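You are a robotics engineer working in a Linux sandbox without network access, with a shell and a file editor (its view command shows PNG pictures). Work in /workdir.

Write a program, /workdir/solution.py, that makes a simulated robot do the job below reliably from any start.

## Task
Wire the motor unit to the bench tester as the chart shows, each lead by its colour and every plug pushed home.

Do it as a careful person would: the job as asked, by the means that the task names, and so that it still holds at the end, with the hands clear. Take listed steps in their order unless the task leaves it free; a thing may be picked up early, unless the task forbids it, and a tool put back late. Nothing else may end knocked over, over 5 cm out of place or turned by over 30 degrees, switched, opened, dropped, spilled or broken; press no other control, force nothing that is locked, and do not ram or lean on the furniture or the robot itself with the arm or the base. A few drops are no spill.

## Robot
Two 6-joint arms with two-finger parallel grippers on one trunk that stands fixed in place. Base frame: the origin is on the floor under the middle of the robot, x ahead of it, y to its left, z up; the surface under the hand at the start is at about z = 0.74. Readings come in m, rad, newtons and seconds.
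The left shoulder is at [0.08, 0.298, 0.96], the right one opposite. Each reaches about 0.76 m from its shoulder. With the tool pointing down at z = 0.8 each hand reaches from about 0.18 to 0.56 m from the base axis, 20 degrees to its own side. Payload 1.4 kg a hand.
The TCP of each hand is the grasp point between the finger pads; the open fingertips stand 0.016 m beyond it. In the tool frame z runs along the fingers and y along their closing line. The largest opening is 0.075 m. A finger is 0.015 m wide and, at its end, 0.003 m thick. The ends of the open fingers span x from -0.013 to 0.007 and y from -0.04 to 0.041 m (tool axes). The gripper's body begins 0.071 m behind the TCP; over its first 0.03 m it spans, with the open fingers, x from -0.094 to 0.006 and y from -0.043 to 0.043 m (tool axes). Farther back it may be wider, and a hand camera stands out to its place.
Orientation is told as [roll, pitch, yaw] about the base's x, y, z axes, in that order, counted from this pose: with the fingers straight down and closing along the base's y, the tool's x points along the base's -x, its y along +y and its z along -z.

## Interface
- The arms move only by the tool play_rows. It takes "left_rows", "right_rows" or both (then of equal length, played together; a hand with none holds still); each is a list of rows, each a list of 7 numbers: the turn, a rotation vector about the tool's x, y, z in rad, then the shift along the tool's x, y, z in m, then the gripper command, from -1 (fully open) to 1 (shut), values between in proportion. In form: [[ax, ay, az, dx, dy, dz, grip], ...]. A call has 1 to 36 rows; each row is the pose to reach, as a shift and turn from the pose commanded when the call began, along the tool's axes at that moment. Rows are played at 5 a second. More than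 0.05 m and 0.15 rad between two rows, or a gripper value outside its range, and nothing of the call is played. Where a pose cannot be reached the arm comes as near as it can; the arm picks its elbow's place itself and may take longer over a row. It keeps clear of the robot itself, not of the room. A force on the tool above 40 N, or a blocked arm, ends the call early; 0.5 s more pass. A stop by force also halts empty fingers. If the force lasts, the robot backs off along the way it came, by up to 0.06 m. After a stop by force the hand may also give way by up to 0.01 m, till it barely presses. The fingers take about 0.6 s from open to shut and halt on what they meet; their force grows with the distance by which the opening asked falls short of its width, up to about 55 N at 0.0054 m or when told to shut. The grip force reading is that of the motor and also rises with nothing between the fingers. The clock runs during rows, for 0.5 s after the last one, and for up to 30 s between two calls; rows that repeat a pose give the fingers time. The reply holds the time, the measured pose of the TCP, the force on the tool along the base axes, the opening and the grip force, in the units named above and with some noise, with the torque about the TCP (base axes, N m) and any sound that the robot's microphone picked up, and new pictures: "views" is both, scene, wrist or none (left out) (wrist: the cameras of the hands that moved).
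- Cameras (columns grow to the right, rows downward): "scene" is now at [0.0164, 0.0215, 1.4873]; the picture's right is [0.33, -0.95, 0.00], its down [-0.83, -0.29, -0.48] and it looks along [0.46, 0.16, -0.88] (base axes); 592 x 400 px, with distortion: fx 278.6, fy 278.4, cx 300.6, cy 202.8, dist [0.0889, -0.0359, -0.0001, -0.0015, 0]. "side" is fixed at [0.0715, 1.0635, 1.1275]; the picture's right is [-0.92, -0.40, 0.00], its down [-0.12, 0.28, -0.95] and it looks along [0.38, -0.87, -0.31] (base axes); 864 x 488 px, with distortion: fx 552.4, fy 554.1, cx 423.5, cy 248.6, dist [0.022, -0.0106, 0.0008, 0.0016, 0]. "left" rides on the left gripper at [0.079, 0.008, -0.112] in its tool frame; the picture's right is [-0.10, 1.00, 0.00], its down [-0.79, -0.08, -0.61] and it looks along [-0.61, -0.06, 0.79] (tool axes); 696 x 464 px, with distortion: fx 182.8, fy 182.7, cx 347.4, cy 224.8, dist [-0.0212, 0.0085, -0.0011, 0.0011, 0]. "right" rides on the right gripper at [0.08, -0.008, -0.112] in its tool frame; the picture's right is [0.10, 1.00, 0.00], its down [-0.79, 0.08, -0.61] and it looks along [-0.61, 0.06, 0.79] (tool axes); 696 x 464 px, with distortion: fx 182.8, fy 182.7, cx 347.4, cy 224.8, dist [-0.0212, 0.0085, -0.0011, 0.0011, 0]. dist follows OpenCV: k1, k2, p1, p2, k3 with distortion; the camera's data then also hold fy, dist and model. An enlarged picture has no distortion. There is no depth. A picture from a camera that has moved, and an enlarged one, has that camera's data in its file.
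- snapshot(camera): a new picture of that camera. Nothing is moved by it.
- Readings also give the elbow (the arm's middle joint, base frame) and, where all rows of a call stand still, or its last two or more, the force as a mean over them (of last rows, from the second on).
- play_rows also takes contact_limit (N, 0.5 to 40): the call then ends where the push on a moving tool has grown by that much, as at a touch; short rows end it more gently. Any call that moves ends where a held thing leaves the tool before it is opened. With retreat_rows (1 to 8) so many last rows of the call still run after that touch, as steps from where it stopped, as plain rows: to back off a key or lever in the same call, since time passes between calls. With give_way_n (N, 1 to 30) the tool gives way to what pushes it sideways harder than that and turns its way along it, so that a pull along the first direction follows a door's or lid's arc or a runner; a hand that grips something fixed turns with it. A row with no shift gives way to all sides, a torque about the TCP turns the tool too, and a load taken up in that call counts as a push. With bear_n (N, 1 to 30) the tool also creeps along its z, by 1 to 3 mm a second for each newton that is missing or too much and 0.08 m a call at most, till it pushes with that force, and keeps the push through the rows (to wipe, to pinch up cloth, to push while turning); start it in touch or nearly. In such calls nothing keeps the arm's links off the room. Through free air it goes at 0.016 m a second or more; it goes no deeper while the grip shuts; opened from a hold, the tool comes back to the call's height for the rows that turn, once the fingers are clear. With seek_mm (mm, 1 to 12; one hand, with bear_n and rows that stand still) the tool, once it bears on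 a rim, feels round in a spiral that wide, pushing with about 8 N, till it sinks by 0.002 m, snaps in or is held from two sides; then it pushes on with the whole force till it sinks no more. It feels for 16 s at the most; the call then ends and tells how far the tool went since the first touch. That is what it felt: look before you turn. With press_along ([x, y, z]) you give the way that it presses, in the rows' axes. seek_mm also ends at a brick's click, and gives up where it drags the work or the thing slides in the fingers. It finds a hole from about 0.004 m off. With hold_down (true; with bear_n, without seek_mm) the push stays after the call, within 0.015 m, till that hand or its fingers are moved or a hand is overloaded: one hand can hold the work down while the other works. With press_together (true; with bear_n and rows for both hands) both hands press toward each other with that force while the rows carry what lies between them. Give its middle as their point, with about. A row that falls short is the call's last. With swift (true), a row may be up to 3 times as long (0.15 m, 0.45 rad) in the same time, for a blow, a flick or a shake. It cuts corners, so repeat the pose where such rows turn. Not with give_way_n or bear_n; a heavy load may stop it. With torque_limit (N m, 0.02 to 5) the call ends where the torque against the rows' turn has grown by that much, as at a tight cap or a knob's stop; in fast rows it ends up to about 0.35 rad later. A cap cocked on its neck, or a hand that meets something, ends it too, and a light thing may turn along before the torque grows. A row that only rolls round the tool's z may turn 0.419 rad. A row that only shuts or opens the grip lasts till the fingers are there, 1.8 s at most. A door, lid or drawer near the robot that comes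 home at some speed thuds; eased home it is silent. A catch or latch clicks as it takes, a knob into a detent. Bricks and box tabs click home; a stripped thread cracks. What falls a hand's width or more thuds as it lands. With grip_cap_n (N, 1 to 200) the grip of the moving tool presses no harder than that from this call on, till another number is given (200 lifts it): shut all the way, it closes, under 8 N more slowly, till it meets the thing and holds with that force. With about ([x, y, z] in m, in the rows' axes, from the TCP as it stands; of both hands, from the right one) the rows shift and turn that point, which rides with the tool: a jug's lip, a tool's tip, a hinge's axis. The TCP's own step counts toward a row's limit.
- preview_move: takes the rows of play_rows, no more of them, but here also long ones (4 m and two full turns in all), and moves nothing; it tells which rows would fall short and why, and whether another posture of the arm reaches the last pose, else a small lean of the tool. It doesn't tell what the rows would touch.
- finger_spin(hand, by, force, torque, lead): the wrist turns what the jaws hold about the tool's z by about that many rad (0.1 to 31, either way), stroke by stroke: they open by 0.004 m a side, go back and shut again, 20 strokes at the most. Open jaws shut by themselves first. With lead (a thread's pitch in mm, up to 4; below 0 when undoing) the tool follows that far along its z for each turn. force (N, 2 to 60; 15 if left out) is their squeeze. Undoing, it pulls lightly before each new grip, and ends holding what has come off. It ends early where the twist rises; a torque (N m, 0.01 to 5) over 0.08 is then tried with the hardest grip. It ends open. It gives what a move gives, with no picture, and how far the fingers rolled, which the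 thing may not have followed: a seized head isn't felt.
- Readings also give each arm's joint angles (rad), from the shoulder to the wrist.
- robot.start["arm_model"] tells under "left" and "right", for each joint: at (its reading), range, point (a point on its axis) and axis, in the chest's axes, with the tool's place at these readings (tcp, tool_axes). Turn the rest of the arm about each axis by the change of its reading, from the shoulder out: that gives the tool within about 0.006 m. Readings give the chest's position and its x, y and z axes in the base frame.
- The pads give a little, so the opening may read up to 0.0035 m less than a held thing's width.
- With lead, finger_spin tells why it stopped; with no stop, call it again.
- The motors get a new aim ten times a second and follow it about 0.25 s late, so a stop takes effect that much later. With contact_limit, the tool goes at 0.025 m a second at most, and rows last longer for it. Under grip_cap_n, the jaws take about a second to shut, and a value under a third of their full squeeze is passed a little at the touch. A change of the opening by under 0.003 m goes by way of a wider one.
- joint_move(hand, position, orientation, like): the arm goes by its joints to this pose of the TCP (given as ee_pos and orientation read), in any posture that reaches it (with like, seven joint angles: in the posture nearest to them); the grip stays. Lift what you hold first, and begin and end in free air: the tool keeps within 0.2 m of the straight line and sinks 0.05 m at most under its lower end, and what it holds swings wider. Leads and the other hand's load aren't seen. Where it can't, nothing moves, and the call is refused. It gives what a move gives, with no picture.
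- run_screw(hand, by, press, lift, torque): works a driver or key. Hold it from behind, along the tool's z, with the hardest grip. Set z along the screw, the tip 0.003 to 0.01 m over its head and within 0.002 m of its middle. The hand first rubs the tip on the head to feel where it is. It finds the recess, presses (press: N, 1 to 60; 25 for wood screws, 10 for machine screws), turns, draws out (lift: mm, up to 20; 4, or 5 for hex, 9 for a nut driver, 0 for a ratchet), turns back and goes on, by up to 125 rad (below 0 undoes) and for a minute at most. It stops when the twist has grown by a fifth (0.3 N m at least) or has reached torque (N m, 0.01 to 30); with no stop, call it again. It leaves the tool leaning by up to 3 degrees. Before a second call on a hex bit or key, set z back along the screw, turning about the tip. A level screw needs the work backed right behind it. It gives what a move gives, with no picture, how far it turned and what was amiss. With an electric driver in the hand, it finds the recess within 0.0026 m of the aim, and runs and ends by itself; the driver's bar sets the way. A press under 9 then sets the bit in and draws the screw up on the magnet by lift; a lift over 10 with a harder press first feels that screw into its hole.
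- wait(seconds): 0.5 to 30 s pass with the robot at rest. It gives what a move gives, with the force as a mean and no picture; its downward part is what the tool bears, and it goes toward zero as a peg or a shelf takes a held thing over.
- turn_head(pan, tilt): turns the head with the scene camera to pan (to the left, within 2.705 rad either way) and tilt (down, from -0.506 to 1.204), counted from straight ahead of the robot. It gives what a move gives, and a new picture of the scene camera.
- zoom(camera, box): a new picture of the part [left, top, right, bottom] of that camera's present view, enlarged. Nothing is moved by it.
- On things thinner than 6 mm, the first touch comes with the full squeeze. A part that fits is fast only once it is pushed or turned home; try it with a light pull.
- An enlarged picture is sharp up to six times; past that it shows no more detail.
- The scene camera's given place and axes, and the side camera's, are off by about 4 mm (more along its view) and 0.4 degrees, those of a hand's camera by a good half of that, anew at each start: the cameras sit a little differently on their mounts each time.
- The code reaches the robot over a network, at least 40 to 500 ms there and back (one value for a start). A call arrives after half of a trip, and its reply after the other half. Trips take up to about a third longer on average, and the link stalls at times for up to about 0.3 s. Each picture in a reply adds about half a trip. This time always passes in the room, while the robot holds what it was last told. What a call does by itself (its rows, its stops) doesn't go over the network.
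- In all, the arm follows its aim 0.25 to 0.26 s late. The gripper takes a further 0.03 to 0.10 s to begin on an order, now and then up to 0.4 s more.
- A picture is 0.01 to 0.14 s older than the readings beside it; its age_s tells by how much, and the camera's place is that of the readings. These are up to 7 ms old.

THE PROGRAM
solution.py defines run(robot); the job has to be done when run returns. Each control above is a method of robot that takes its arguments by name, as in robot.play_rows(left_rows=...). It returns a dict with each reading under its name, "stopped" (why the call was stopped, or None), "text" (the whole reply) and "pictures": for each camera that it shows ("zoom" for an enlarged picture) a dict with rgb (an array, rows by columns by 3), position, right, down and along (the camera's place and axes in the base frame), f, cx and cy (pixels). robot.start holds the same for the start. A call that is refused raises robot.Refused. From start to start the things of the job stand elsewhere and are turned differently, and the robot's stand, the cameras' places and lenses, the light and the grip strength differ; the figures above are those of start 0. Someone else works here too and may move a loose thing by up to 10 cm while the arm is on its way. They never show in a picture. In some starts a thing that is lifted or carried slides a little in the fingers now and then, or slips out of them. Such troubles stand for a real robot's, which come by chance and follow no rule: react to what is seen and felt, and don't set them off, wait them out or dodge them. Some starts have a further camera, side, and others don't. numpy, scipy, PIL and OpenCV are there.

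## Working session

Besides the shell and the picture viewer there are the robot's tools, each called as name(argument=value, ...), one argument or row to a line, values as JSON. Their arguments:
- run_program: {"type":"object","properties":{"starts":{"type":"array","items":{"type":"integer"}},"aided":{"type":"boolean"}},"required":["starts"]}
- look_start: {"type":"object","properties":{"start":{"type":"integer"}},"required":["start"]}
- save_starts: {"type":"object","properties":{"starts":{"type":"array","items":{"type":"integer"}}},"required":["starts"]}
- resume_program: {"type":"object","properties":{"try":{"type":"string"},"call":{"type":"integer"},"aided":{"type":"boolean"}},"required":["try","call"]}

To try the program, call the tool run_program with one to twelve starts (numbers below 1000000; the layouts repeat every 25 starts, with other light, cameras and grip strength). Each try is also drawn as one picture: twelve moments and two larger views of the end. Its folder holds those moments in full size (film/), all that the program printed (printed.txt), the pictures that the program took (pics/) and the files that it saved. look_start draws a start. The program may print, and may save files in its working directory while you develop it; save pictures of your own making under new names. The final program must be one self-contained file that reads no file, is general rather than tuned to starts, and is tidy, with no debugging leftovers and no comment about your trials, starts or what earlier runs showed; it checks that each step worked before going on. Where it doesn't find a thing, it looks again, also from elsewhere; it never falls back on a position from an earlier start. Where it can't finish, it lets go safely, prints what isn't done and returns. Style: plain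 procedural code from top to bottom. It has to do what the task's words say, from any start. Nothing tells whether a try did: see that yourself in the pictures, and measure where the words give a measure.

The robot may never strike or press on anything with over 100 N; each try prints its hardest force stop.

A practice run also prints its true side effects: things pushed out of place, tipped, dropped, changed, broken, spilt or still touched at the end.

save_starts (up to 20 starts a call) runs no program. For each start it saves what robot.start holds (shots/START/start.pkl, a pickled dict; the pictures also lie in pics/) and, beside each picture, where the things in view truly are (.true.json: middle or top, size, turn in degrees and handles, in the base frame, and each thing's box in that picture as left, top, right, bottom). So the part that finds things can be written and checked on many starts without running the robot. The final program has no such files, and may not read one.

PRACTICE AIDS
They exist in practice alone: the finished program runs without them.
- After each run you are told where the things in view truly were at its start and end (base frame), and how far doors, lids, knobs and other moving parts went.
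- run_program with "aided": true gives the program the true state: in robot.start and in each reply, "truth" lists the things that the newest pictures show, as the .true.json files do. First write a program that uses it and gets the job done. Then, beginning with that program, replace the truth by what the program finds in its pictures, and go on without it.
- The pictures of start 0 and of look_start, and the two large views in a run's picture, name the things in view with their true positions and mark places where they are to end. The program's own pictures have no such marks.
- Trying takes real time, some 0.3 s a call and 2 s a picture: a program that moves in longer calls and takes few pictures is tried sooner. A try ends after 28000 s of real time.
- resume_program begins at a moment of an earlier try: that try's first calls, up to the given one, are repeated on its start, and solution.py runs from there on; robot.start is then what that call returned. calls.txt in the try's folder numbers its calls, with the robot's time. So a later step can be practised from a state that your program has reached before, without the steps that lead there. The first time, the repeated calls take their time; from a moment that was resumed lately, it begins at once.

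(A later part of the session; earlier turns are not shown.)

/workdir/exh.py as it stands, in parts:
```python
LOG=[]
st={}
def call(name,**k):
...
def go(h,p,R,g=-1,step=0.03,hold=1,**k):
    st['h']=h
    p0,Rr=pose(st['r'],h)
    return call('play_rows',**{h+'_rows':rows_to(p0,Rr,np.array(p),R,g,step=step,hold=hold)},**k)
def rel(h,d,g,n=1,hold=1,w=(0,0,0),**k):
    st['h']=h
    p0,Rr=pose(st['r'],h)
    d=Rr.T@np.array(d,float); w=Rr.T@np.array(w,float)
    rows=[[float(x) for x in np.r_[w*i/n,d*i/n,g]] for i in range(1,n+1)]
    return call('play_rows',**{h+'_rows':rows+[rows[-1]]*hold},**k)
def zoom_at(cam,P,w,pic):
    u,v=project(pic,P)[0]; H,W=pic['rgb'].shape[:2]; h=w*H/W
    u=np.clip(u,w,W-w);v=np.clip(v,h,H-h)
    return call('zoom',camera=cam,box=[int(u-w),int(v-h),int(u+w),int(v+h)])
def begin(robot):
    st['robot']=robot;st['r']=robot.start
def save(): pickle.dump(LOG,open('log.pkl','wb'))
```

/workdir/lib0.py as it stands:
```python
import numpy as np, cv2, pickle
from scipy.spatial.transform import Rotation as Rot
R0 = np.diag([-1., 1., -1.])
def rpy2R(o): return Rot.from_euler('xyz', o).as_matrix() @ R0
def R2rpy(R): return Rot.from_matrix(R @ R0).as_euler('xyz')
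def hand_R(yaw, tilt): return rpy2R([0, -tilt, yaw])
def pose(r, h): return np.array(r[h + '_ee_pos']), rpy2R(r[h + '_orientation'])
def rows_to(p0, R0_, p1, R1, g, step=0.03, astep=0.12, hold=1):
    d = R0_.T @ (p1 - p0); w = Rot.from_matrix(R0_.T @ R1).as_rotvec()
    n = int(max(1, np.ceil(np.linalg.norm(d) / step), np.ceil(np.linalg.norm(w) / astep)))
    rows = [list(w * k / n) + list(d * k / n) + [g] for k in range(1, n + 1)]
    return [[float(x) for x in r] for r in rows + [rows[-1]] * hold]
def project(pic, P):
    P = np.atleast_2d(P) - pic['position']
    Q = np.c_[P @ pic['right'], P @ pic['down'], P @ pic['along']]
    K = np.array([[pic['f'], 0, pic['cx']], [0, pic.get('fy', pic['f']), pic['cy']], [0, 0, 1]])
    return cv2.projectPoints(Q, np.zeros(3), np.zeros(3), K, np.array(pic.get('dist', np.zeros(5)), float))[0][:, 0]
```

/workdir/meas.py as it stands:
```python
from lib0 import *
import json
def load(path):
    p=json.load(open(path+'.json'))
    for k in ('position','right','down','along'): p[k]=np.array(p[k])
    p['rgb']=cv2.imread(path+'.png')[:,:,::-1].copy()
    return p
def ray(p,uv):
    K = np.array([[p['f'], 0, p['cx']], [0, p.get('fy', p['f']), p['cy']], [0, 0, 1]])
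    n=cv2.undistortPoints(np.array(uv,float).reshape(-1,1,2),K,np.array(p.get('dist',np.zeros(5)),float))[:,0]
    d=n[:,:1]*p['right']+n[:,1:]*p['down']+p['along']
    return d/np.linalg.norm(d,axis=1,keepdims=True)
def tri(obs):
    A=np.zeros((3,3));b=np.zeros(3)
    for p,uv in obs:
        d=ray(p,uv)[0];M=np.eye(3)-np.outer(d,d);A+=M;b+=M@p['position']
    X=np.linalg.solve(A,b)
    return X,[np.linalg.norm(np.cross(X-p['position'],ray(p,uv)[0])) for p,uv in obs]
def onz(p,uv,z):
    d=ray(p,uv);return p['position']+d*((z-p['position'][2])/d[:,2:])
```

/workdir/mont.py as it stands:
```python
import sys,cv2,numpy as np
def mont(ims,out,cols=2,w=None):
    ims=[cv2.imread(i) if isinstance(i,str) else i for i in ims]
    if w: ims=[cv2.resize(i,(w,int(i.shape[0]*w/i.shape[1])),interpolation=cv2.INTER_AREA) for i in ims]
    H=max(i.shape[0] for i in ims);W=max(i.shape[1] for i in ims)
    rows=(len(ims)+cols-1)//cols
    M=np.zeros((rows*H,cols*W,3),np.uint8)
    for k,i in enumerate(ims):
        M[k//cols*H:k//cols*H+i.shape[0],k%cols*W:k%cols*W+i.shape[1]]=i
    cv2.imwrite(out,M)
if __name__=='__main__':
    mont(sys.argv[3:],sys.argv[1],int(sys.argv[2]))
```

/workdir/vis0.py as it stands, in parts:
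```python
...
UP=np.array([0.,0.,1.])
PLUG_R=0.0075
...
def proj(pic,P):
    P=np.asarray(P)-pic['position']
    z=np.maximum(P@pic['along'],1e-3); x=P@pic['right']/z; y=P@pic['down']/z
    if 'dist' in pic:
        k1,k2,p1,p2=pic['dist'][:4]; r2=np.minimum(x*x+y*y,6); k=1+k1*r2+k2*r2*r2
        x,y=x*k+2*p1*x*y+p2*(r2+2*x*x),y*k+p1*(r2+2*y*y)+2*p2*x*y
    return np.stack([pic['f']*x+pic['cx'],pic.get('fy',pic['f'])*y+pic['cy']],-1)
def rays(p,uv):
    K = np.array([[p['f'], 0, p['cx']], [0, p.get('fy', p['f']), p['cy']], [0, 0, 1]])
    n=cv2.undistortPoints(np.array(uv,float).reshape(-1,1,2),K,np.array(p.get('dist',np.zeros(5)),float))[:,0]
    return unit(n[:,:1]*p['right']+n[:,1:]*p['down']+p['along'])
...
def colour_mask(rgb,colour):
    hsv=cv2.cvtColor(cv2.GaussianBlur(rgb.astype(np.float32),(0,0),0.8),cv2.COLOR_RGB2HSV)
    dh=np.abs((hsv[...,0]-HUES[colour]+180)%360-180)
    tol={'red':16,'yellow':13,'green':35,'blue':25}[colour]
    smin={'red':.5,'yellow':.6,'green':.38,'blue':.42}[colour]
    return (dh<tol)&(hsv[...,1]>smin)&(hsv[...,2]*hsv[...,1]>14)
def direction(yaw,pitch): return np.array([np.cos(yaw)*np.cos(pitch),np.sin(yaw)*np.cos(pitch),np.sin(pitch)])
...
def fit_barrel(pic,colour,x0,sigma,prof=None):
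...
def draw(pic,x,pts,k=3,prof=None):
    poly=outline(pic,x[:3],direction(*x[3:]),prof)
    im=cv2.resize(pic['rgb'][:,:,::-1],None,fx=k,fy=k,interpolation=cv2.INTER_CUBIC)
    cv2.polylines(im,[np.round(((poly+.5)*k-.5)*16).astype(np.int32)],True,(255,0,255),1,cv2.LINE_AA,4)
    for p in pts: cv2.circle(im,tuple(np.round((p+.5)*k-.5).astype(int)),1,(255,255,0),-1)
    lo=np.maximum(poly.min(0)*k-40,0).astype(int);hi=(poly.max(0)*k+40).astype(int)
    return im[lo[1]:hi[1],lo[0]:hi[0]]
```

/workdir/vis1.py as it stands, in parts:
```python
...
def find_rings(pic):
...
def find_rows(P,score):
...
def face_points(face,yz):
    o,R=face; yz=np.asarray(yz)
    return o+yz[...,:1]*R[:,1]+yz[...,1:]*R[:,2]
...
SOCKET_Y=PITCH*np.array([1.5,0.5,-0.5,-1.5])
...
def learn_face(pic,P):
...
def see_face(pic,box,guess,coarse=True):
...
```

View /workdir/tmp/a.png

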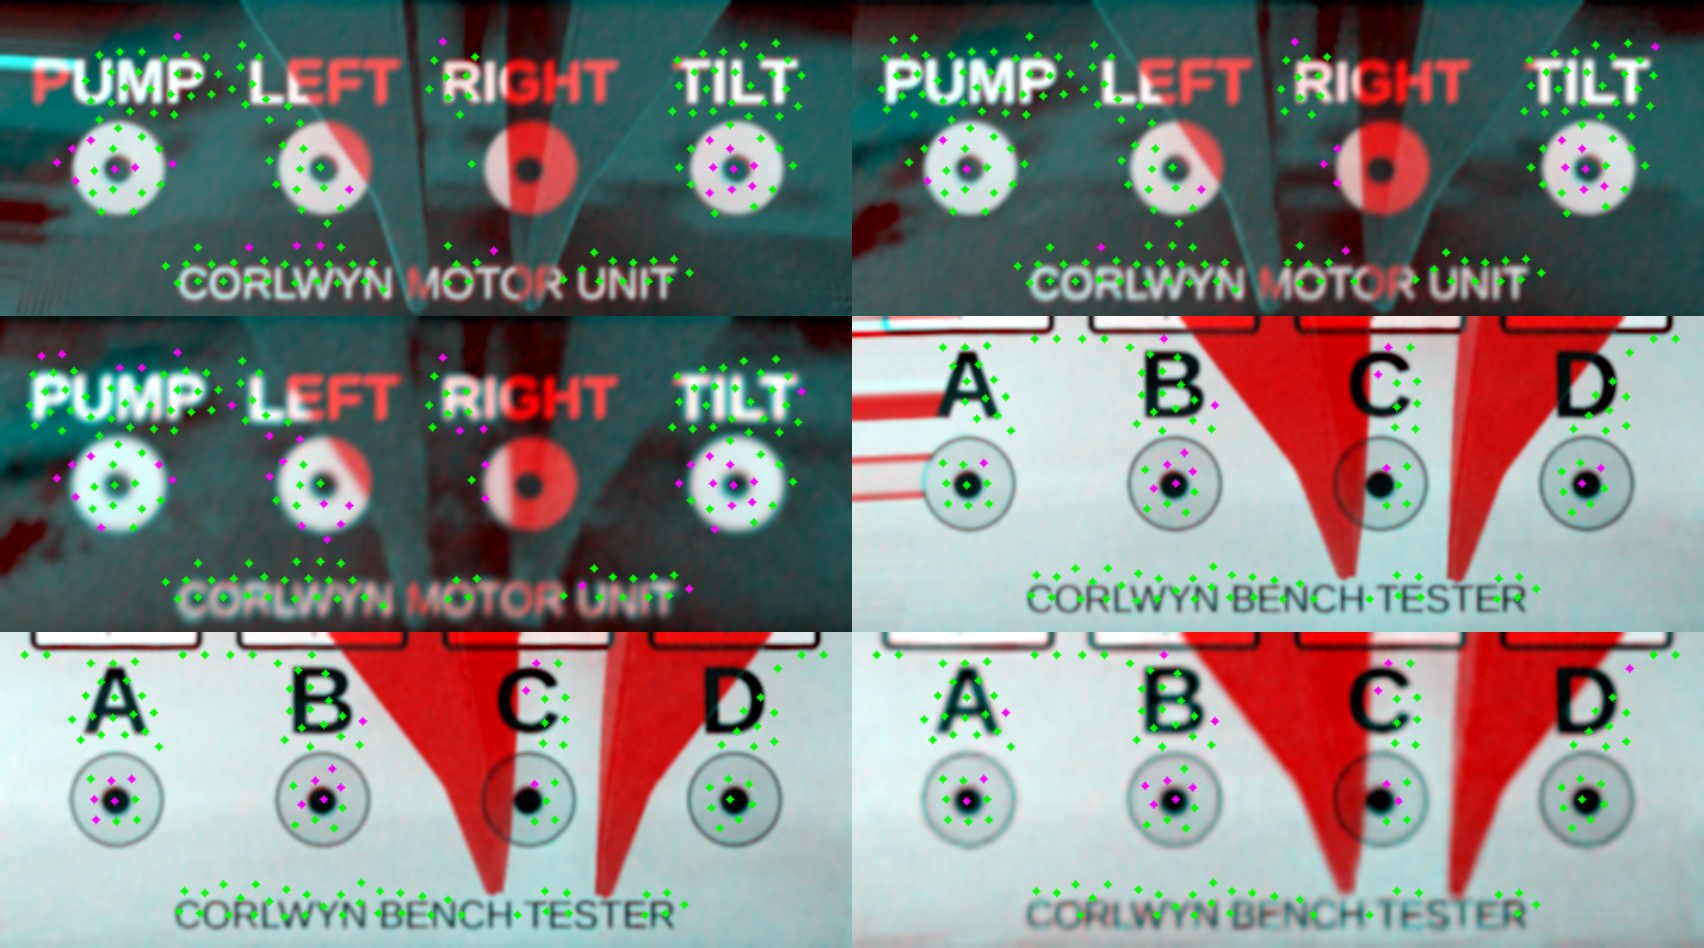

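```bash
cd /workdir; cat > vis2.py <<'EOF'
def blob_near(pic,colour,P):
    m=colour_mask(pic['rgb'],colour).astype(np.uint8)
    r=pic['f']*PLUG_R/((P-pic['position'])@pic['along'])
    k=int(r*0.9)|1
    m=cv2.morphologyEx(m,cv2.MORPH_OPEN,cv2.getStructuringElement(cv2.MORPH_ELLIPSE,(k,k)))
    n,lab,stt,cen=cv2.connectedComponentsWithStats(m)
    uv=proj(pic,P)
    i=1+np.argmin(np.linalg.norm(cen[1:]-uv,axis=1))
    c=pic['position']+rays(pic,cen[i])[0]*np.linalg.norm(P-pic['position'])
    return c
EOF
cat > ex4.py <<'EOF'
np.set_printoptions(precision=4,suppress=True,linewidth=200)
T=np.radians(43)
def look(h,P,w=58):
    pic=dict(robot_pic[h]); p,R=pose(st['r'],h)
    mp,mR=mount[h]; pic['position']=p+R@mp
    pic['right'],pic['down'],pic['along']=(R@mR).T
    return zoom_at(h,P,w,pic)['pictures']['zoom']
mount={};robot_pic={}
def setup(robot):
    begin(robot)
    for h in('left','right'):
        pic=robot.start['pictures'][h];p,R=pose(robot.start,h)
        mount[h]=(R.T@(pic['position']-p),R.T@np.c_[pic['right'],pic['down'],pic['along']]);robot_pic[h]=pic
def run(robot):
    setup(robot)
    side=robot.start['pictures']['side']
    go('left',[0.22,0.60,1.0],hand_R(0.8,0.))
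    pic=robot.start['pictures']['scene']
    p=zoom_at('scene',[0.52,0.458,0.78],50,pic)['pictures']['zoom']
    box=learn_face(p,find_rows(*find_rings(p))[0][1])
    h='left';col='yellow';c=np.array([0.479,0.593,0.7475]);yaw=np.radians(62)
    d=direction(yaw,0);R=hand_R(yaw,T)
    go(h,c-0.03*d+[0,0,0.12],R,g=0.15)
    go(h,c-0.02*d+[0,0,0.05],R,g=0.15)
    for up in(0.012,0,None):
        pic=look(h,c)
        x,q,pts=fit_barrel(pic,col,np.r_[blob_near(pic,col,c),yaw,0],np.array([.02,.02,.02,.3,.1]))
        c=x[:3];p,Rr=pose(st['r'],h)
        print('plug',c,np.degrees(x[3:]),q,'rel',(c-p)@np.c_[d,np.cross(UP,d),UP])
        if up is None: break
        go(h,c-0.010*d+[0,0,0.0085+up],R,g=0.15,step=0.01,hold=2)
    zoom_at('side',c+[0,0,0.01],72,side)
    rel(h,[0,0,0],1,hold=3)
    for dz in (0,0.03):
        if dz: rel(h,[0,0,dz],1,n=3);c=c+[0,0,dz]
        pic=look(h,c)
        x,q,pts=fit_barrel(pic,col,np.r_[c,yaw,0],np.array([.02,.02,.02,.3,.1]))
        p,Rr=pose(st['r'],h)
        print('plug',x[:3],np.degrees(x[3:]),q,'rel',(x[:3]-p)@np.c_[d,np.cross(UP,d),UP])
    zoom_at('side',c+[0,0,0.01],72,side)
    inh=Rr.T@(x[:3]-p);ind=Rr.T@direction(*x[3:])
    S=face_points(box['face'],[SOCKET_Y[2],0])
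    R=hand_R(0,T)
    go(h,S-[0.07,0,-0.02],R,g=1,step=0.015,views='both')
    go(h,S-[0.023+0.02,0,0]-R@inh,R,g=1,step=0.01)
    p,Rr=pose(st['r'],h)
    pic=look(h,p+Rr@inh,116)
    dd=Rr@ind
    x,q,pts=fit_barrel(pic,col,np.r_[p+Rr@inh,np.arctan2(dd[1],dd[0]),np.arcsin(dd[2])],np.array([.02,.02,.02,.3,.1]))
    print('plug',x[:3],np.degrees(x[3:]),q,'rel',x[:3]-p)
    f,n,info=see_face(pic,box,box['face'])
    print('face',n,f[0],np.degrees(Rot.from_matrix(f[1]).as_rotvec()))
    pic=look(h,p+Rr@inh,58)
    x,q,pts=fit_barrel(pic,col,x,np.array([.02,.02,.02,.3,.1]))
    print('plug',x[:3],np.degrees(x[3:]),q,'rel',x[:3]-p)
    zoom_at('side',S,72,side)
    pickle.dump((box,mount,inh,ind),open('state.pkl','wb'))
    save()
EOF
cat lib0.py vis0.py vis1.py vis2.py exh.py ex4.py > solution.py
```

```text
(no output)
```

run_program(
  starts=[0],
  aided=true,
)

```text
start 0: the program ran to its end; ended at 31 s after 20 calls; force stops 0; side effects: test yellow lead a is still touched; picture: runs/006_start0/film.png
truly, at the start (base frame, m): red lead middle [0.404, 0.22, 0.743]; red plug middle [0.433, 0.593, 0.747], turned -28.0 degrees; red plug middle [0.433, -0.153, 0.747], turned -152.0 degrees; blue lead middle [0.304, 0.255, 0.743]; blue plug middle [0.341, 0.627, 0.747], turned -29.0 degrees; blue plug middle [0.325, -0.119, 0.747], turned -152.0 degrees; yellow lead middle [0.45, 0.22, 0.743]; yellow plug middle [0.479, 0.593, 0.747], turned -28.0 degrees; yellow plug middle [0.479, -0.153, 0.747], turned -152.0 degrees; green lead middle [0.324, 0.19, 0.743]; green plug middle [0.372, 0.562, 0.747], turned -31.0 degrees; green plug middle [0.336, -0.184, 0.747], turned -155.0 degrees
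truly, at the end (base frame, m): red lead middle [0.403, 0.22, 0.743]; red plug middle [0.433, 0.593, 0.747], turned -28.0 degrees; red plug middle [0.433, -0.153, 0.747], turned -152.0 degrees; blue lead middle [0.304, 0.255, 0.743]; blue plug middle [0.341, 0.627, 0.747], turned -29.0 degrees; blue plug middle [0.325, -0.119, 0.747], turned -152.0 degrees; yellow lead middle [0.432, 0.177, 0.746]; yellow plug middle [0.473, 0.434, 0.77], turned -90.0 degrees; yellow plug middle [0.478, -0.157, 0.747], turned -140.0 degrees; green lead middle [0.324, 0.19, 0.743]; green plug middle [0.372, 0.562, 0.747], turned -31.0 degrees; green plug middle [0.336, -0.184, 0.747], turned -155.0 degrees; new impeller middle [0.48, 0.79, 0.752], turned -80.0 degrees; outlet guard middle [0.355, 0.82, 0.77], turned -90.0 degrees; wiring chart middle [0.77, 0.146, 0.891], turned -71.0 degrees
03, -0.04] 0.0314 0.1
5 zoom {'camera': 'left', 'box': [288, 127, 404, 204]} 5.92 times; it has an f, cx and cy of its own
plug [0.4813 0.5999 0.7559] [61.5438  2.5585] 0.75 rel [ 0.0265  0.0021 -0.043 ]
6 play_rows {} stop None | [0.4747, 0.5912, 0.7759] [0.007, -0.75, 1.084] [-3.7, -2.9, 2.6] [-0.02, 0.05, 0.04] 0.0314 0.0
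7 zoom {'camera': 'left', 'box': [287, 158, 403, 235]} 5.94 times; it has an f, cx and cy of its own
plug [0.4805 0.6023 0.7555] [61.4007  2.1983] 0.75 rel [ 0.0126  0.0001 -0.0204]
8 play_rows {} stop None | [0.4757, 0.5951, 0.7649] [0.0, -0.757, 1.085] [-0.3, -1.6, 1.7] [-0.04, 0.01, 0.04] 0.0314 0.0
9 zoom {'camera': 'left', 'box': [288, 169, 404, 247]} 5.87 times; it has an f, cx and cy of its own
plug [0.4791 0.6008 0.756 ] [61.5496  1.5865] 0.6583333333333333 rel [ 0.0067 -0.0003 -0.0089]
10 zoom {'camera': 'side', 'box': [196, 343, 340, 424]} 6.02 times; it has an f, cx and cy of its own
11 play_rows {} stop None | [0.4768, 0.5958, 0.7652] [-0.01, -0.754, 1.089] [-3.2, -1.7, 1.0] [0.0, -0.04, 0.03] 0.0126 55.2
12 zoom {'camera': 'left', 'box': [290, 168, 406, 246]} 5.87 times; it has an f, cx and cy of its own
plug [0.4826 0.6011 0.7561] [60.2794  2.429 ] 0.48333333333333334 rel [ 0.0074 -0.0026 -0.0091]
13 play_rows {} stop None | [0.4757, 0.5951, 0.7909] [-0.007, -0.75, 1.086] [2.3, 0.9, -3.1] [0.04, -0.02, 0.08] 0.0126 54.7
14 zoom {'camera': 'left', 'box': [289, 174, 405, 252]} 5.87 times; it has an f, cx and cy of its own
plug [0.4841 0.6032 0.7805] [60.8282  4.6666] 0.48333333333333334 rel [ 0.0111 -0.0036 -0.0104]
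15 zoom {'camera': 'side', 'box': [194, 321, 338, 402]} 6.02 times; it has an f, cx and cy of its own
16 play_rows {'views': 'both'} stop None | [0.4503, 0.4345, 0.7982] [0.005, -0.752, -0.002] [2.8, 1.5, -2.0] [0.01, 0.02, 0.06] 0.0126 54.7
17 play_rows {} stop None | [0.4657, 0.4381, 0.7865] [0.005, -0.747, -0.005] [-4.4, -1.5, 1.9] [-0.03, -0.09, -0.01] 0.0126 54.8
18 zoom {'camera': 'left', 'box': [227, 131, 459, 285]} 2.95 times; it has an f, cx and cy of its own
plug [0.471  0.4353 0.779 ] [-1.2801  0.5196] 0.5083333333333333 rel [ 0.0053 -0.0028 -0.0075]
face 127 [0.5143 0.4613 0.7918] [ 0.769  -2.0509 -0.9012]
19 zoom {'camera': 'left', 'box': [285, 169, 401, 247]} 5.87 times; it has an f, cx and cy of its own
plug [0.472  0.4353 0.7787] [-1.0042  1.0505] 0.5666666666666667 rel [ 0.0063 -0.0028 -0.0078]
20 zoom {'camera': 'side', 'box': [245, 275, 389, 356]} 6.01 times; it has an f, cx and cy of its own
```

```bash
cd /workdir; P=runs/006_start0/pics; ls $P/*zoom.png | tr '\n' ' '; python3 -c "
from mont import mont
import glob
f=sorted(glob.glob('$P/*zoom.png'))
mont([f[i] for i in (3,4,5,6,7,8,9,10)]+[sorted(glob.glob('$P/*scene.png'))[-1]],'tmp/a.png',3,w=620)"
```

```text
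runs/006_start0/pics/002_zoom.png runs/006_start0/pics/006_zoom.png runs/006_start0/pics/008_zoom.png runs/006_start0/pics/011_zoom.png runs/006_start0/pics/012_zoom.png runs/006_start0/pics/015_zoom.png runs/006_start0/pics/017_zoom.png runs/006_start0/pics/018_zoom.png runs/006_start0/pics/021_zoom.png runs/006_start0/pics/022_zoom.png runs/006_start0/pics/023_zoom.png 
```

View /workdir/tmp/a.png

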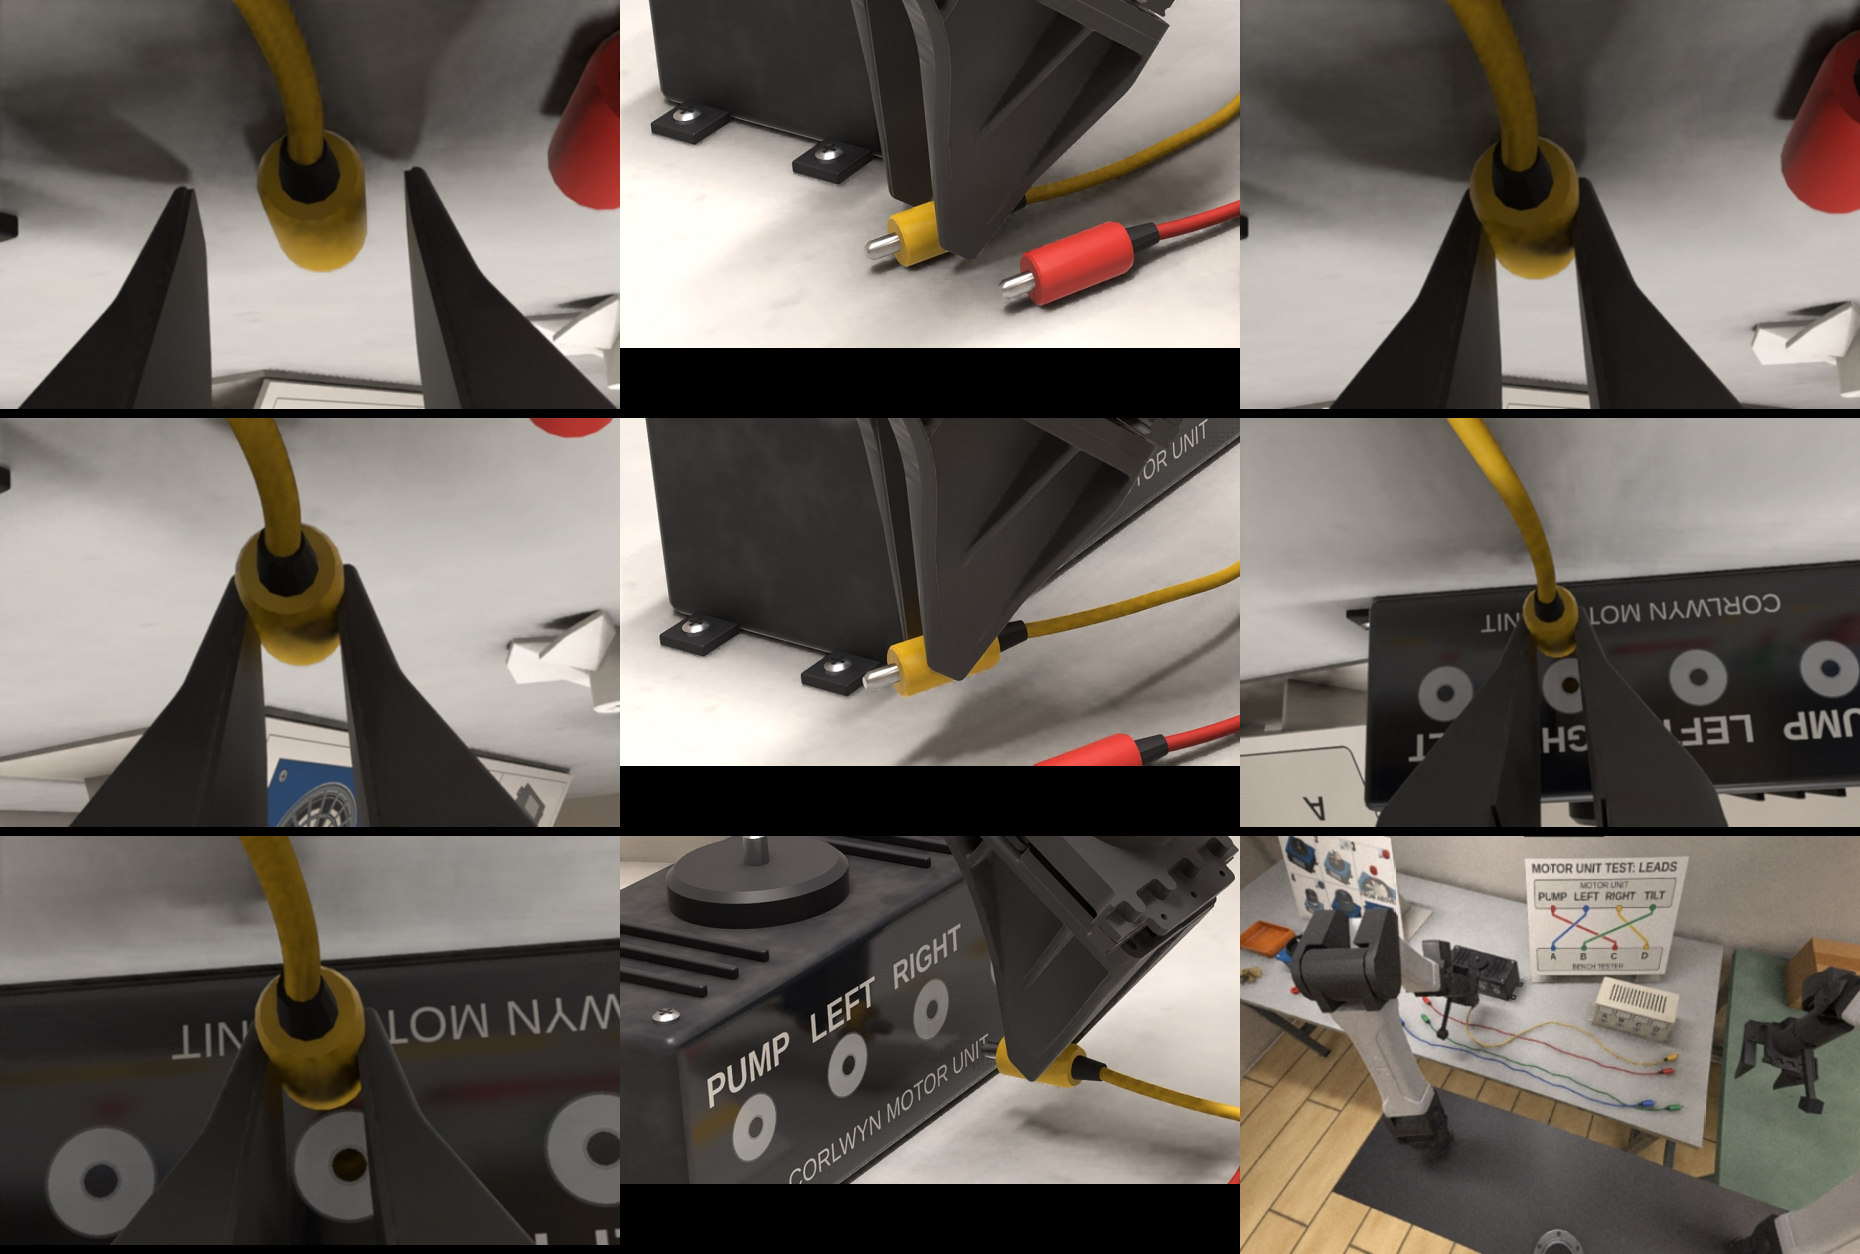

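```bash
cd /workdir; cat > t6.py <<'EOF'
from meas import *
exec(open('vis0.py').read())
from mont import mont
np.set_printoptions(precision=4,suppress=True)
ims=[]
P='runs/006_start0/pics/'
for n,c,yaw in(('011',[0.4791,0.6008,0.756],62),('015',[0.4826,0.6011,0.7561],62),('017',[0.4841,0.6032,0.7805],62),('022',[0.472,0.4353,0.7787],0)):
    p=load(P+n+'_zoom')
    x,q,pts=fit_barrel(p,'yellow',np.r_[c,np.radians(yaw),0],np.array([.02,.02,.02,.3,.1]))
    print(x[:3],np.degrees(x[3:]),q,np.linalg.norm(x[:3]-p['position']))
    p['rgb']=(255*(p['rgb']/255.)**.7).astype(np.uint8)
    ims.append(draw(p,x,pts,k=3))
mont(ims,'tmp/a.png',4)
EOF
python3 t6.py
```

```text
[0.4791 0.6009 0.756 ] [61.5413  1.5982] 0.6583333333333333 0.1466279374516905
[0.4818 0.5998 0.7565] [60.4508  1.7708] 0.5 0.14611435790909164
[0.4842 0.6033 0.7805] [60.8395  4.7252] 0.475 0.1516596913743763
[0.4719 0.4353 0.7787] [-1.0209  1.0286] 0.5666666666666667 0.145131630745922
```

View /workdir/tmp/a.png

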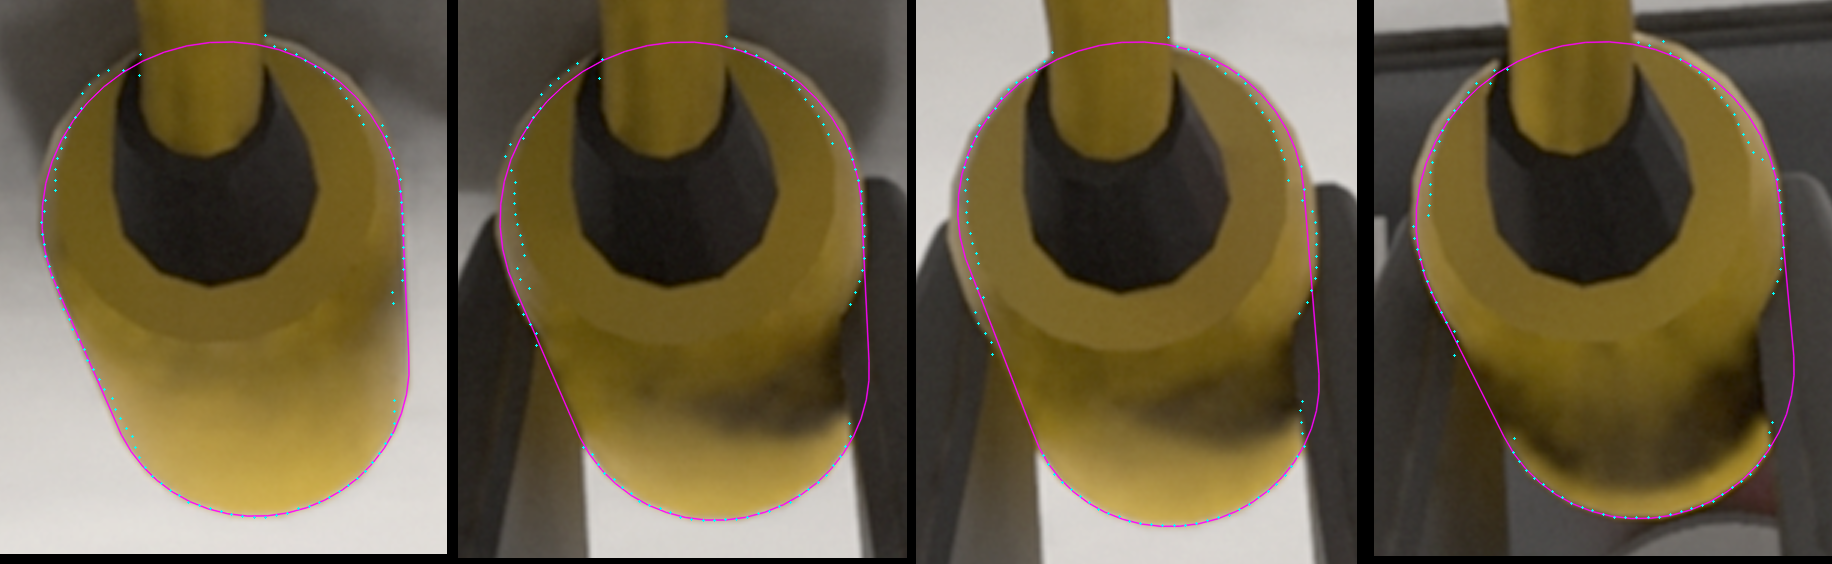

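```bash
cd /workdir; python3 - <<'EOF'
s=open('ex4.py').read()
open('exc.py','w').write(s[:s.index('def run(robot)')])
EOF
cat > ex5.py <<'EOF'
def run(robot):
    begin(robot)
    box,m,inh,ind=pickle.load(open('/workdir/runs/006_start0/state.pkl','rb'));mount.update(m)
    s0=pickle.load(open('/workdir/shots/0/start.pkl','rb'));robot_pic.update(s0['pictures']);side=robot_pic['side']
    h='left';call('wait',seconds=0.5)
    p,Rr=pose(st['r'],h)
    inh=Rr.T@np.array([0.0063,-0.0028,-0.0078]);ind=Rr.T@direction(np.radians(-1),np.radians(1.5))
    def err():
        p,Rr=pose(st['r'],h)
        r=look(h,p+Rr@inh,116)
        f,n,info=see_face(r,box,box['face'])
        tip=p+Rr@(inh+0.023*ind)
        e=(tip-face_points(f,[SOCKET_Y[2],0]))@f[1]
        tr=[t['centre'] for t in LOG[-1][2]['truth'] if t['name']=='yellow plug' and t['centre'][1]>0]
        print('   tip',e*1000,'dir',np.degrees((Rr@ind)@f[1])[1:],n,tr)
        return e,f
    e,f=err()
    for gap in(0.008,0.004,0.003):
        rel(h,f[1]@(np.array([-gap,0,0])-e),1,n=2,hold=2)
        e,f=err()
    zoom_at('side',[0.51,0.434,0.778],72,side)
    for k in range(6):
        rel(h,f[1]@[0.003,0,0],1,n=2,hold=2)
        e,_=err()
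    zoom_at('side',[0.51,0.434,0.778],72,side)
    save()
EOF
cat lib0.py vis0.py vis1.py vis2.py exh.py exc.py ex5.py > solution.py
```

```text
(no output)
```

resume_program(
  try="006_start0",
  call=20,
  aided=true,
)

```text
start 0: the program ran to its end; ended at 62 s after 22 calls; force stops 0; side effects: test yellow lead a is still touched; picture: runs/007_start0/film.png
truly, at the start (base frame, m): red lead middle [0.404, 0.22, 0.743]; red plug middle [0.433, 0.593, 0.747], turned -28.0 degrees; red plug middle [0.433, -0.153, 0.747], turned -152.0 degrees; blue lead middle [0.304, 0.255, 0.743]; blue plug middle [0.341, 0.627, 0.747], turned -29.0 degrees; blue plug middle [0.325, -0.119, 0.747], turned -152.0 degrees; yellow lead middle [0.45, 0.22, 0.743]; yellow plug middle [0.479, 0.593, 0.747], turned -28.0 degrees; yellow plug middle [0.479, -0.153, 0.747], turned -152.0 degrees; green lead middle [0.324, 0.19, 0.743]; green plug middle [0.372, 0.562, 0.747], turned -31.0 degrees; green plug middle [0.336, -0.184, 0.747], turned -155.0 degrees
truly, at the end (base frame, m): red lead middle [0.403, 0.22, 0.743]; red plug middle [0.433, 0.593, 0.747], turned -28.0 degrees; red plug middle [0.433, -0.153, 0.747], turned -152.0 degrees; blue lead middle [0.304, 0.255, 0.743]; blue plug middle [0.341, 0.627, 0.747], turned -29.0 degrees; blue plug middle [0.325, -0.119, 0.747], turned -152.0 degrees; yellow lead middle [0.438, 0.179, 0.749]; yellow plug middle [0.499, 0.436, 0.782], turned -89.0 degrees; yellow plug middle [0.478, -0.157, 0.747], turned -140.0 degrees; green lead middle [0.324, 0.19, 0.743]; green plug middle [0.372, 0.562, 0.747], turned -31.0 degrees; green plug middle [0.336, -0.184, 0.747], turned -155.0 degrees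; new impeller middle [0.48, 0.79, 0.752], turned -80.0 degrees; wiring chart middle [0.77, 0.146, 0.891], turned -71.0 degrees; outlet guard middle [0.355, 0.82, 0.77], turned -90.0 degrees
s an f, cx and cy of its own
   tip [-1.6291  1.0572  4.7629] dir [-0.376  -0.3928] 151 [[0.49, 0.437, 0.785]]
7 play_rows {} stop None | [0.4811, 0.4397, 0.7968] [0.003, -0.745, -0.01] [-0.4, 0.4, 1.9] [-0.03, 0.05, -0.03] 0.0126 55.3
8 zoom {'camera': 'left', 'box': [228, 132, 460, 287]} 2.93 times; it has an f, cx and cy of its own
   tip [-4.251  -0.6357 -1.0812] dir [-0.3334 -0.8277] 139 [[0.487, 0.435, 0.78]]
9 zoom {'camera': 'side', 'box': [251, 275, 395, 357]} 5.95 times; it has an f, cx and cy of its own
10 play_rows {} stop None | [0.4853, 0.4415, 0.7984] [0.007, -0.752, -0.012] [-3.2, -1.1, 0.8] [0.03, -0.04, -0.02] 0.0126 55.2
11 zoom {'camera': 'left', 'box': [228, 132, 460, 287]} 2.93 times; it has an f, cx and cy of its own
   tip [0.202  0.5304 0.5886] dir [-0.3536 -0.4541] 142 [[0.492, 0.437, 0.781]]
12 play_rows {} stop None | [0.4874, 0.4403, 0.7988] [0.003, -0.752, -0.01] [-6.7, -1.3, 4.4] [-0.01, -0.12, -0.02] 0.0126 54.4
13 zoom {'camera': 'left', 'box': [228, 132, 460, 287]} 2.93 times; it has an f, cx and cy of its own
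   tip [ 2.1431 -0.0885  1.4672] dir [-0.3235 -0.4221] 140 [[0.494, 0.436, 0.782]]
14 play_rows {} stop None | [0.4887, 0.4402, 0.7984] [-0.001, -0.745, -0.007] [-9.9, -1.3, 9.1] [0.0, -0.21, -0.03] 0.0126 55.1
15 zoom {'camera': 'left', 'box': [228, 132, 460, 287]} 2.93 times; it has an f, cx and cy of its own
   tip [ 3.3173 -0.0877  1.5906] dir [-0.3255 -0.8239] 143 [[0.495, 0.436, 0.782]]
16 play_rows {} stop None | [0.4906, 0.4396, 0.798] [-0.002, -0.74, -0.004] [-11.7, -0.7, 10.2] [-0.03, -0.23, -0.08] 0.0126 55.5
17 zoom {'camera': 'left', 'box': [228, 132, 460, 287]} 2.93 times; it has an f, cx and cy of its own
   tip [ 5.0126 -0.1665  0.9385] dir [-0.1567 -1.1246] 146 [[0.497, 0.436, 0.782]]
18 play_rows {} stop None | [0.4914, 0.4398, 0.7981] [-0.007, -0.731, 0.0] [-13.1, -2.0, 13.0] [-0.03, -0.27, -0.03] 0.0126 55.3
19 zoom {'camera': 'left', 'box': [228, 132, 460, 287]} 2.93 times; it has an f, cx and cy of its own
   tip [ 5.4242 -0.0132  1.2954] dir [-0.0937 -1.6409] 144 [[0.497, 0.436, 0.782]]
20 play_rows {} stop None | [0.4931, 0.4396, 0.7979] [-0.009, -0.727, 0.002] [-12.5, -0.1, 13.6] [-0.07, -0.06, -0.06] 0.0126 55.1
21 zoom {'camera': 'left', 'box': [228, 132, 460, 287]} 2.93 times; it has an f, cx and cy of its own
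   tip [7.1572 0.0355 0.9095] dir [-0.0969 -1.8946] 141 [[0.499, 0.436, 0.782]]
22 zoom {'camera': 'side', 'box': [251, 275, 395, 357]} 5.95 times; it has an f, cx and cy of its own
```

```bash
cd /workdir; head -9 runs/007_start0/printed.txt | grep -v zoom; P=runs/007_start0/pics; python3 -c "
from mont import mont
import glob
f=sorted(glob.glob('$P/*zoom.png'))
mont([f[i] for i in (-9,-10,-1,-2)],'tmp/a.png',2)"
```

```text
1 wait {'seconds': 0.5} stop None | [0.4666, 0.4383, 0.7873] [0.005, -0.75, -0.007] [-2.2, -0.6, 1.4] [-0.01, 0.0, 0.01] 0.0126 54.9
   tip [-18.4864  -2.2389 -10.6704] dir [-0.1227 -0.5551] 131 [[0.473, 0.434, 0.77]]
3 play_rows {} stop None | [0.4757, 0.4383, 0.7967] [0.003, -0.747, -0.01] [-0.1, 0.4, -3.8] [0.02, -0.07, -0.03] 0.0126 54.6
   tip [-9.9864 -2.38   -1.8623] dir [-0.3846 -0.8295] 137 [[0.482, 0.434, 0.779]]
5 play_rows {} stop None | [0.4836, 0.4414, 0.8024] [0.009, -0.754, -0.014] [-3.8, -0.7, 1.2] [0.02, -0.08, -0.05] 0.0126 54.5
   tip [-1.6291  1.0572  4.7629] dir [-0.376  -0.3928] 151 [[0.49, 0.437, 0.785]]
```

View /workdir/tmp/a.png

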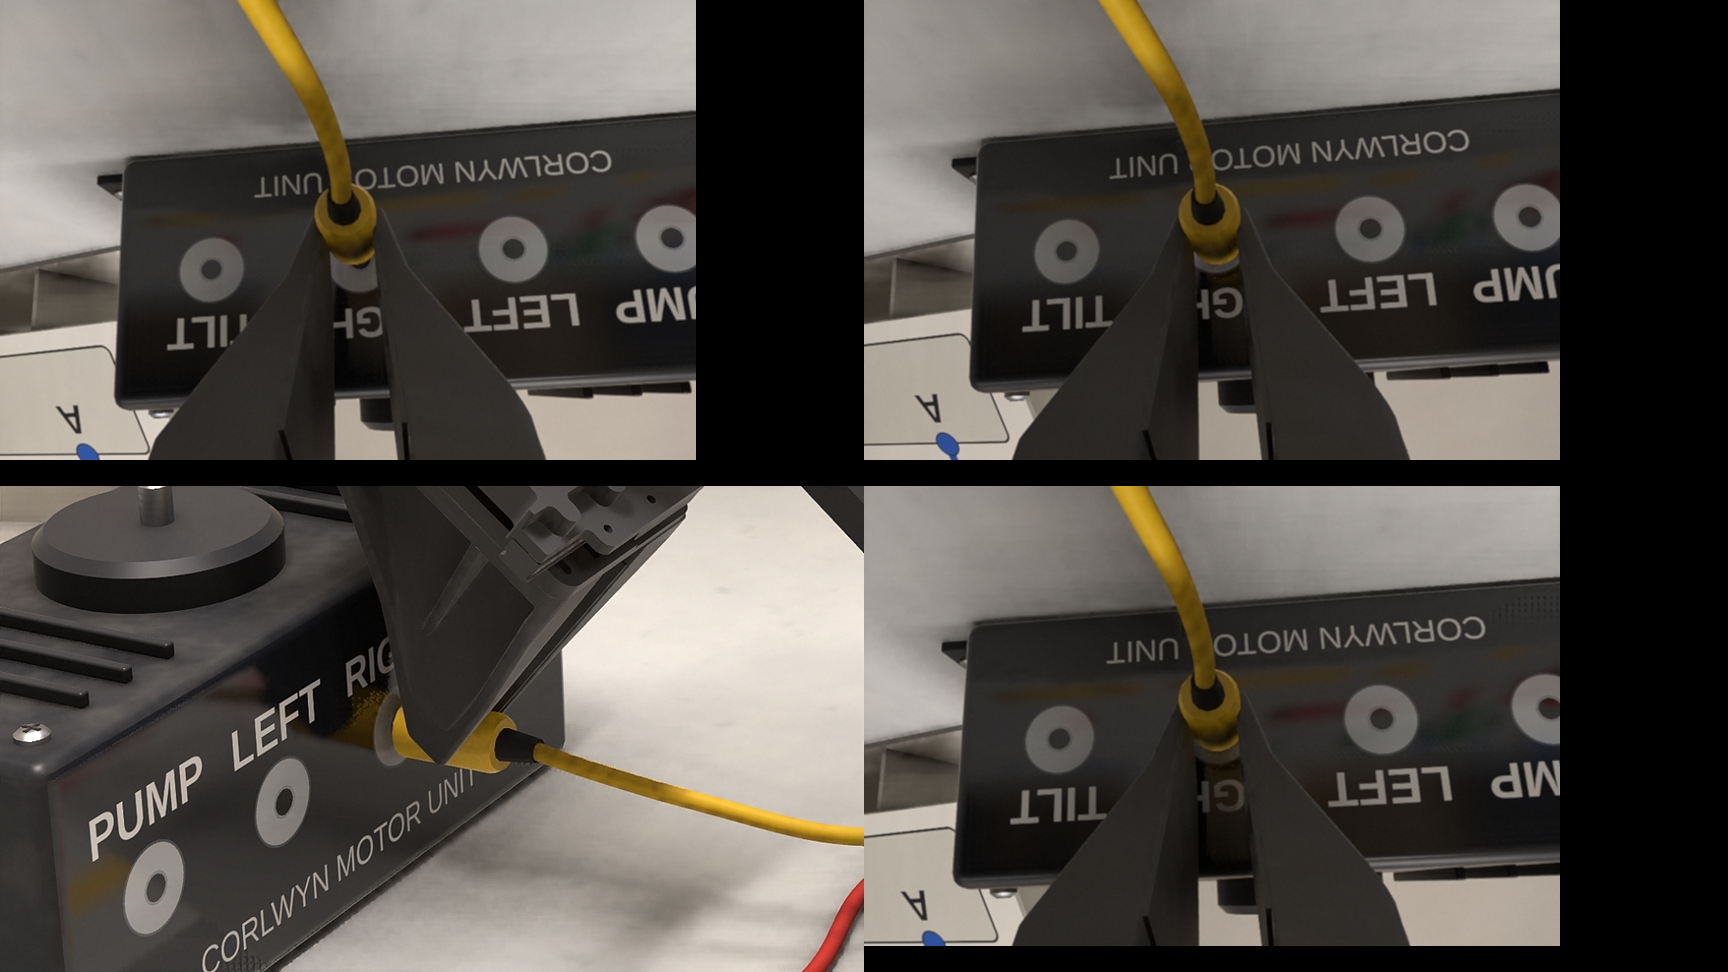

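```bash
cd /workdir; cat > ex6.py <<'EOF'
def tr(r,col='yellow'):
    return [(t['centre'],t['yaw'],t['tilt']) for t in r['truth'] if t['name']==col+' plug']
def run(robot):
    begin(robot)
    box,m,inh,ind=pickle.load(open('/workdir/runs/006_start0/state.pkl','rb'));mount.update(m)
    s0=pickle.load(open('/workdir/shots/0/start.pkl','rb'));robot_pic.update(s0['pictures']);side=robot_pic['side']
    h='left';call('wait',seconds=0.5)
    for F in(12,18,25):
        p,Rr=pose(st['r'],h)
        r=rel(h,[0,0,0],1,n=1,hold=9,bear_n=F,press_along=[float(x) for x in Rr.T@[1,0,0]])
        print(tr(zoom_at('side',[0.51,0.434,0.778],72,side)))
    rel(h,[0,0,0],0.3,hold=3)
    print(tr(zoom_at('side',[0.51,0.434,0.778],72,side)))
    rel(h,[-0.01,0,0.04],0.3,n=4)
    print(tr(zoom_at('side',[0.51,0.434,0.778],72,side)))
    look(h,np.array([0.51,0.434,0.788]),58)
    save()
EOF
cat lib0.py vis0.py vis1.py vis2.py exh.py exc.py ex6.py > solution.py; cat runs/007_start0/calls.txt | tail -3
```

```text
40 60.0 s play_rows
41 60.5 s zoom
42 61.7 s zoom
```

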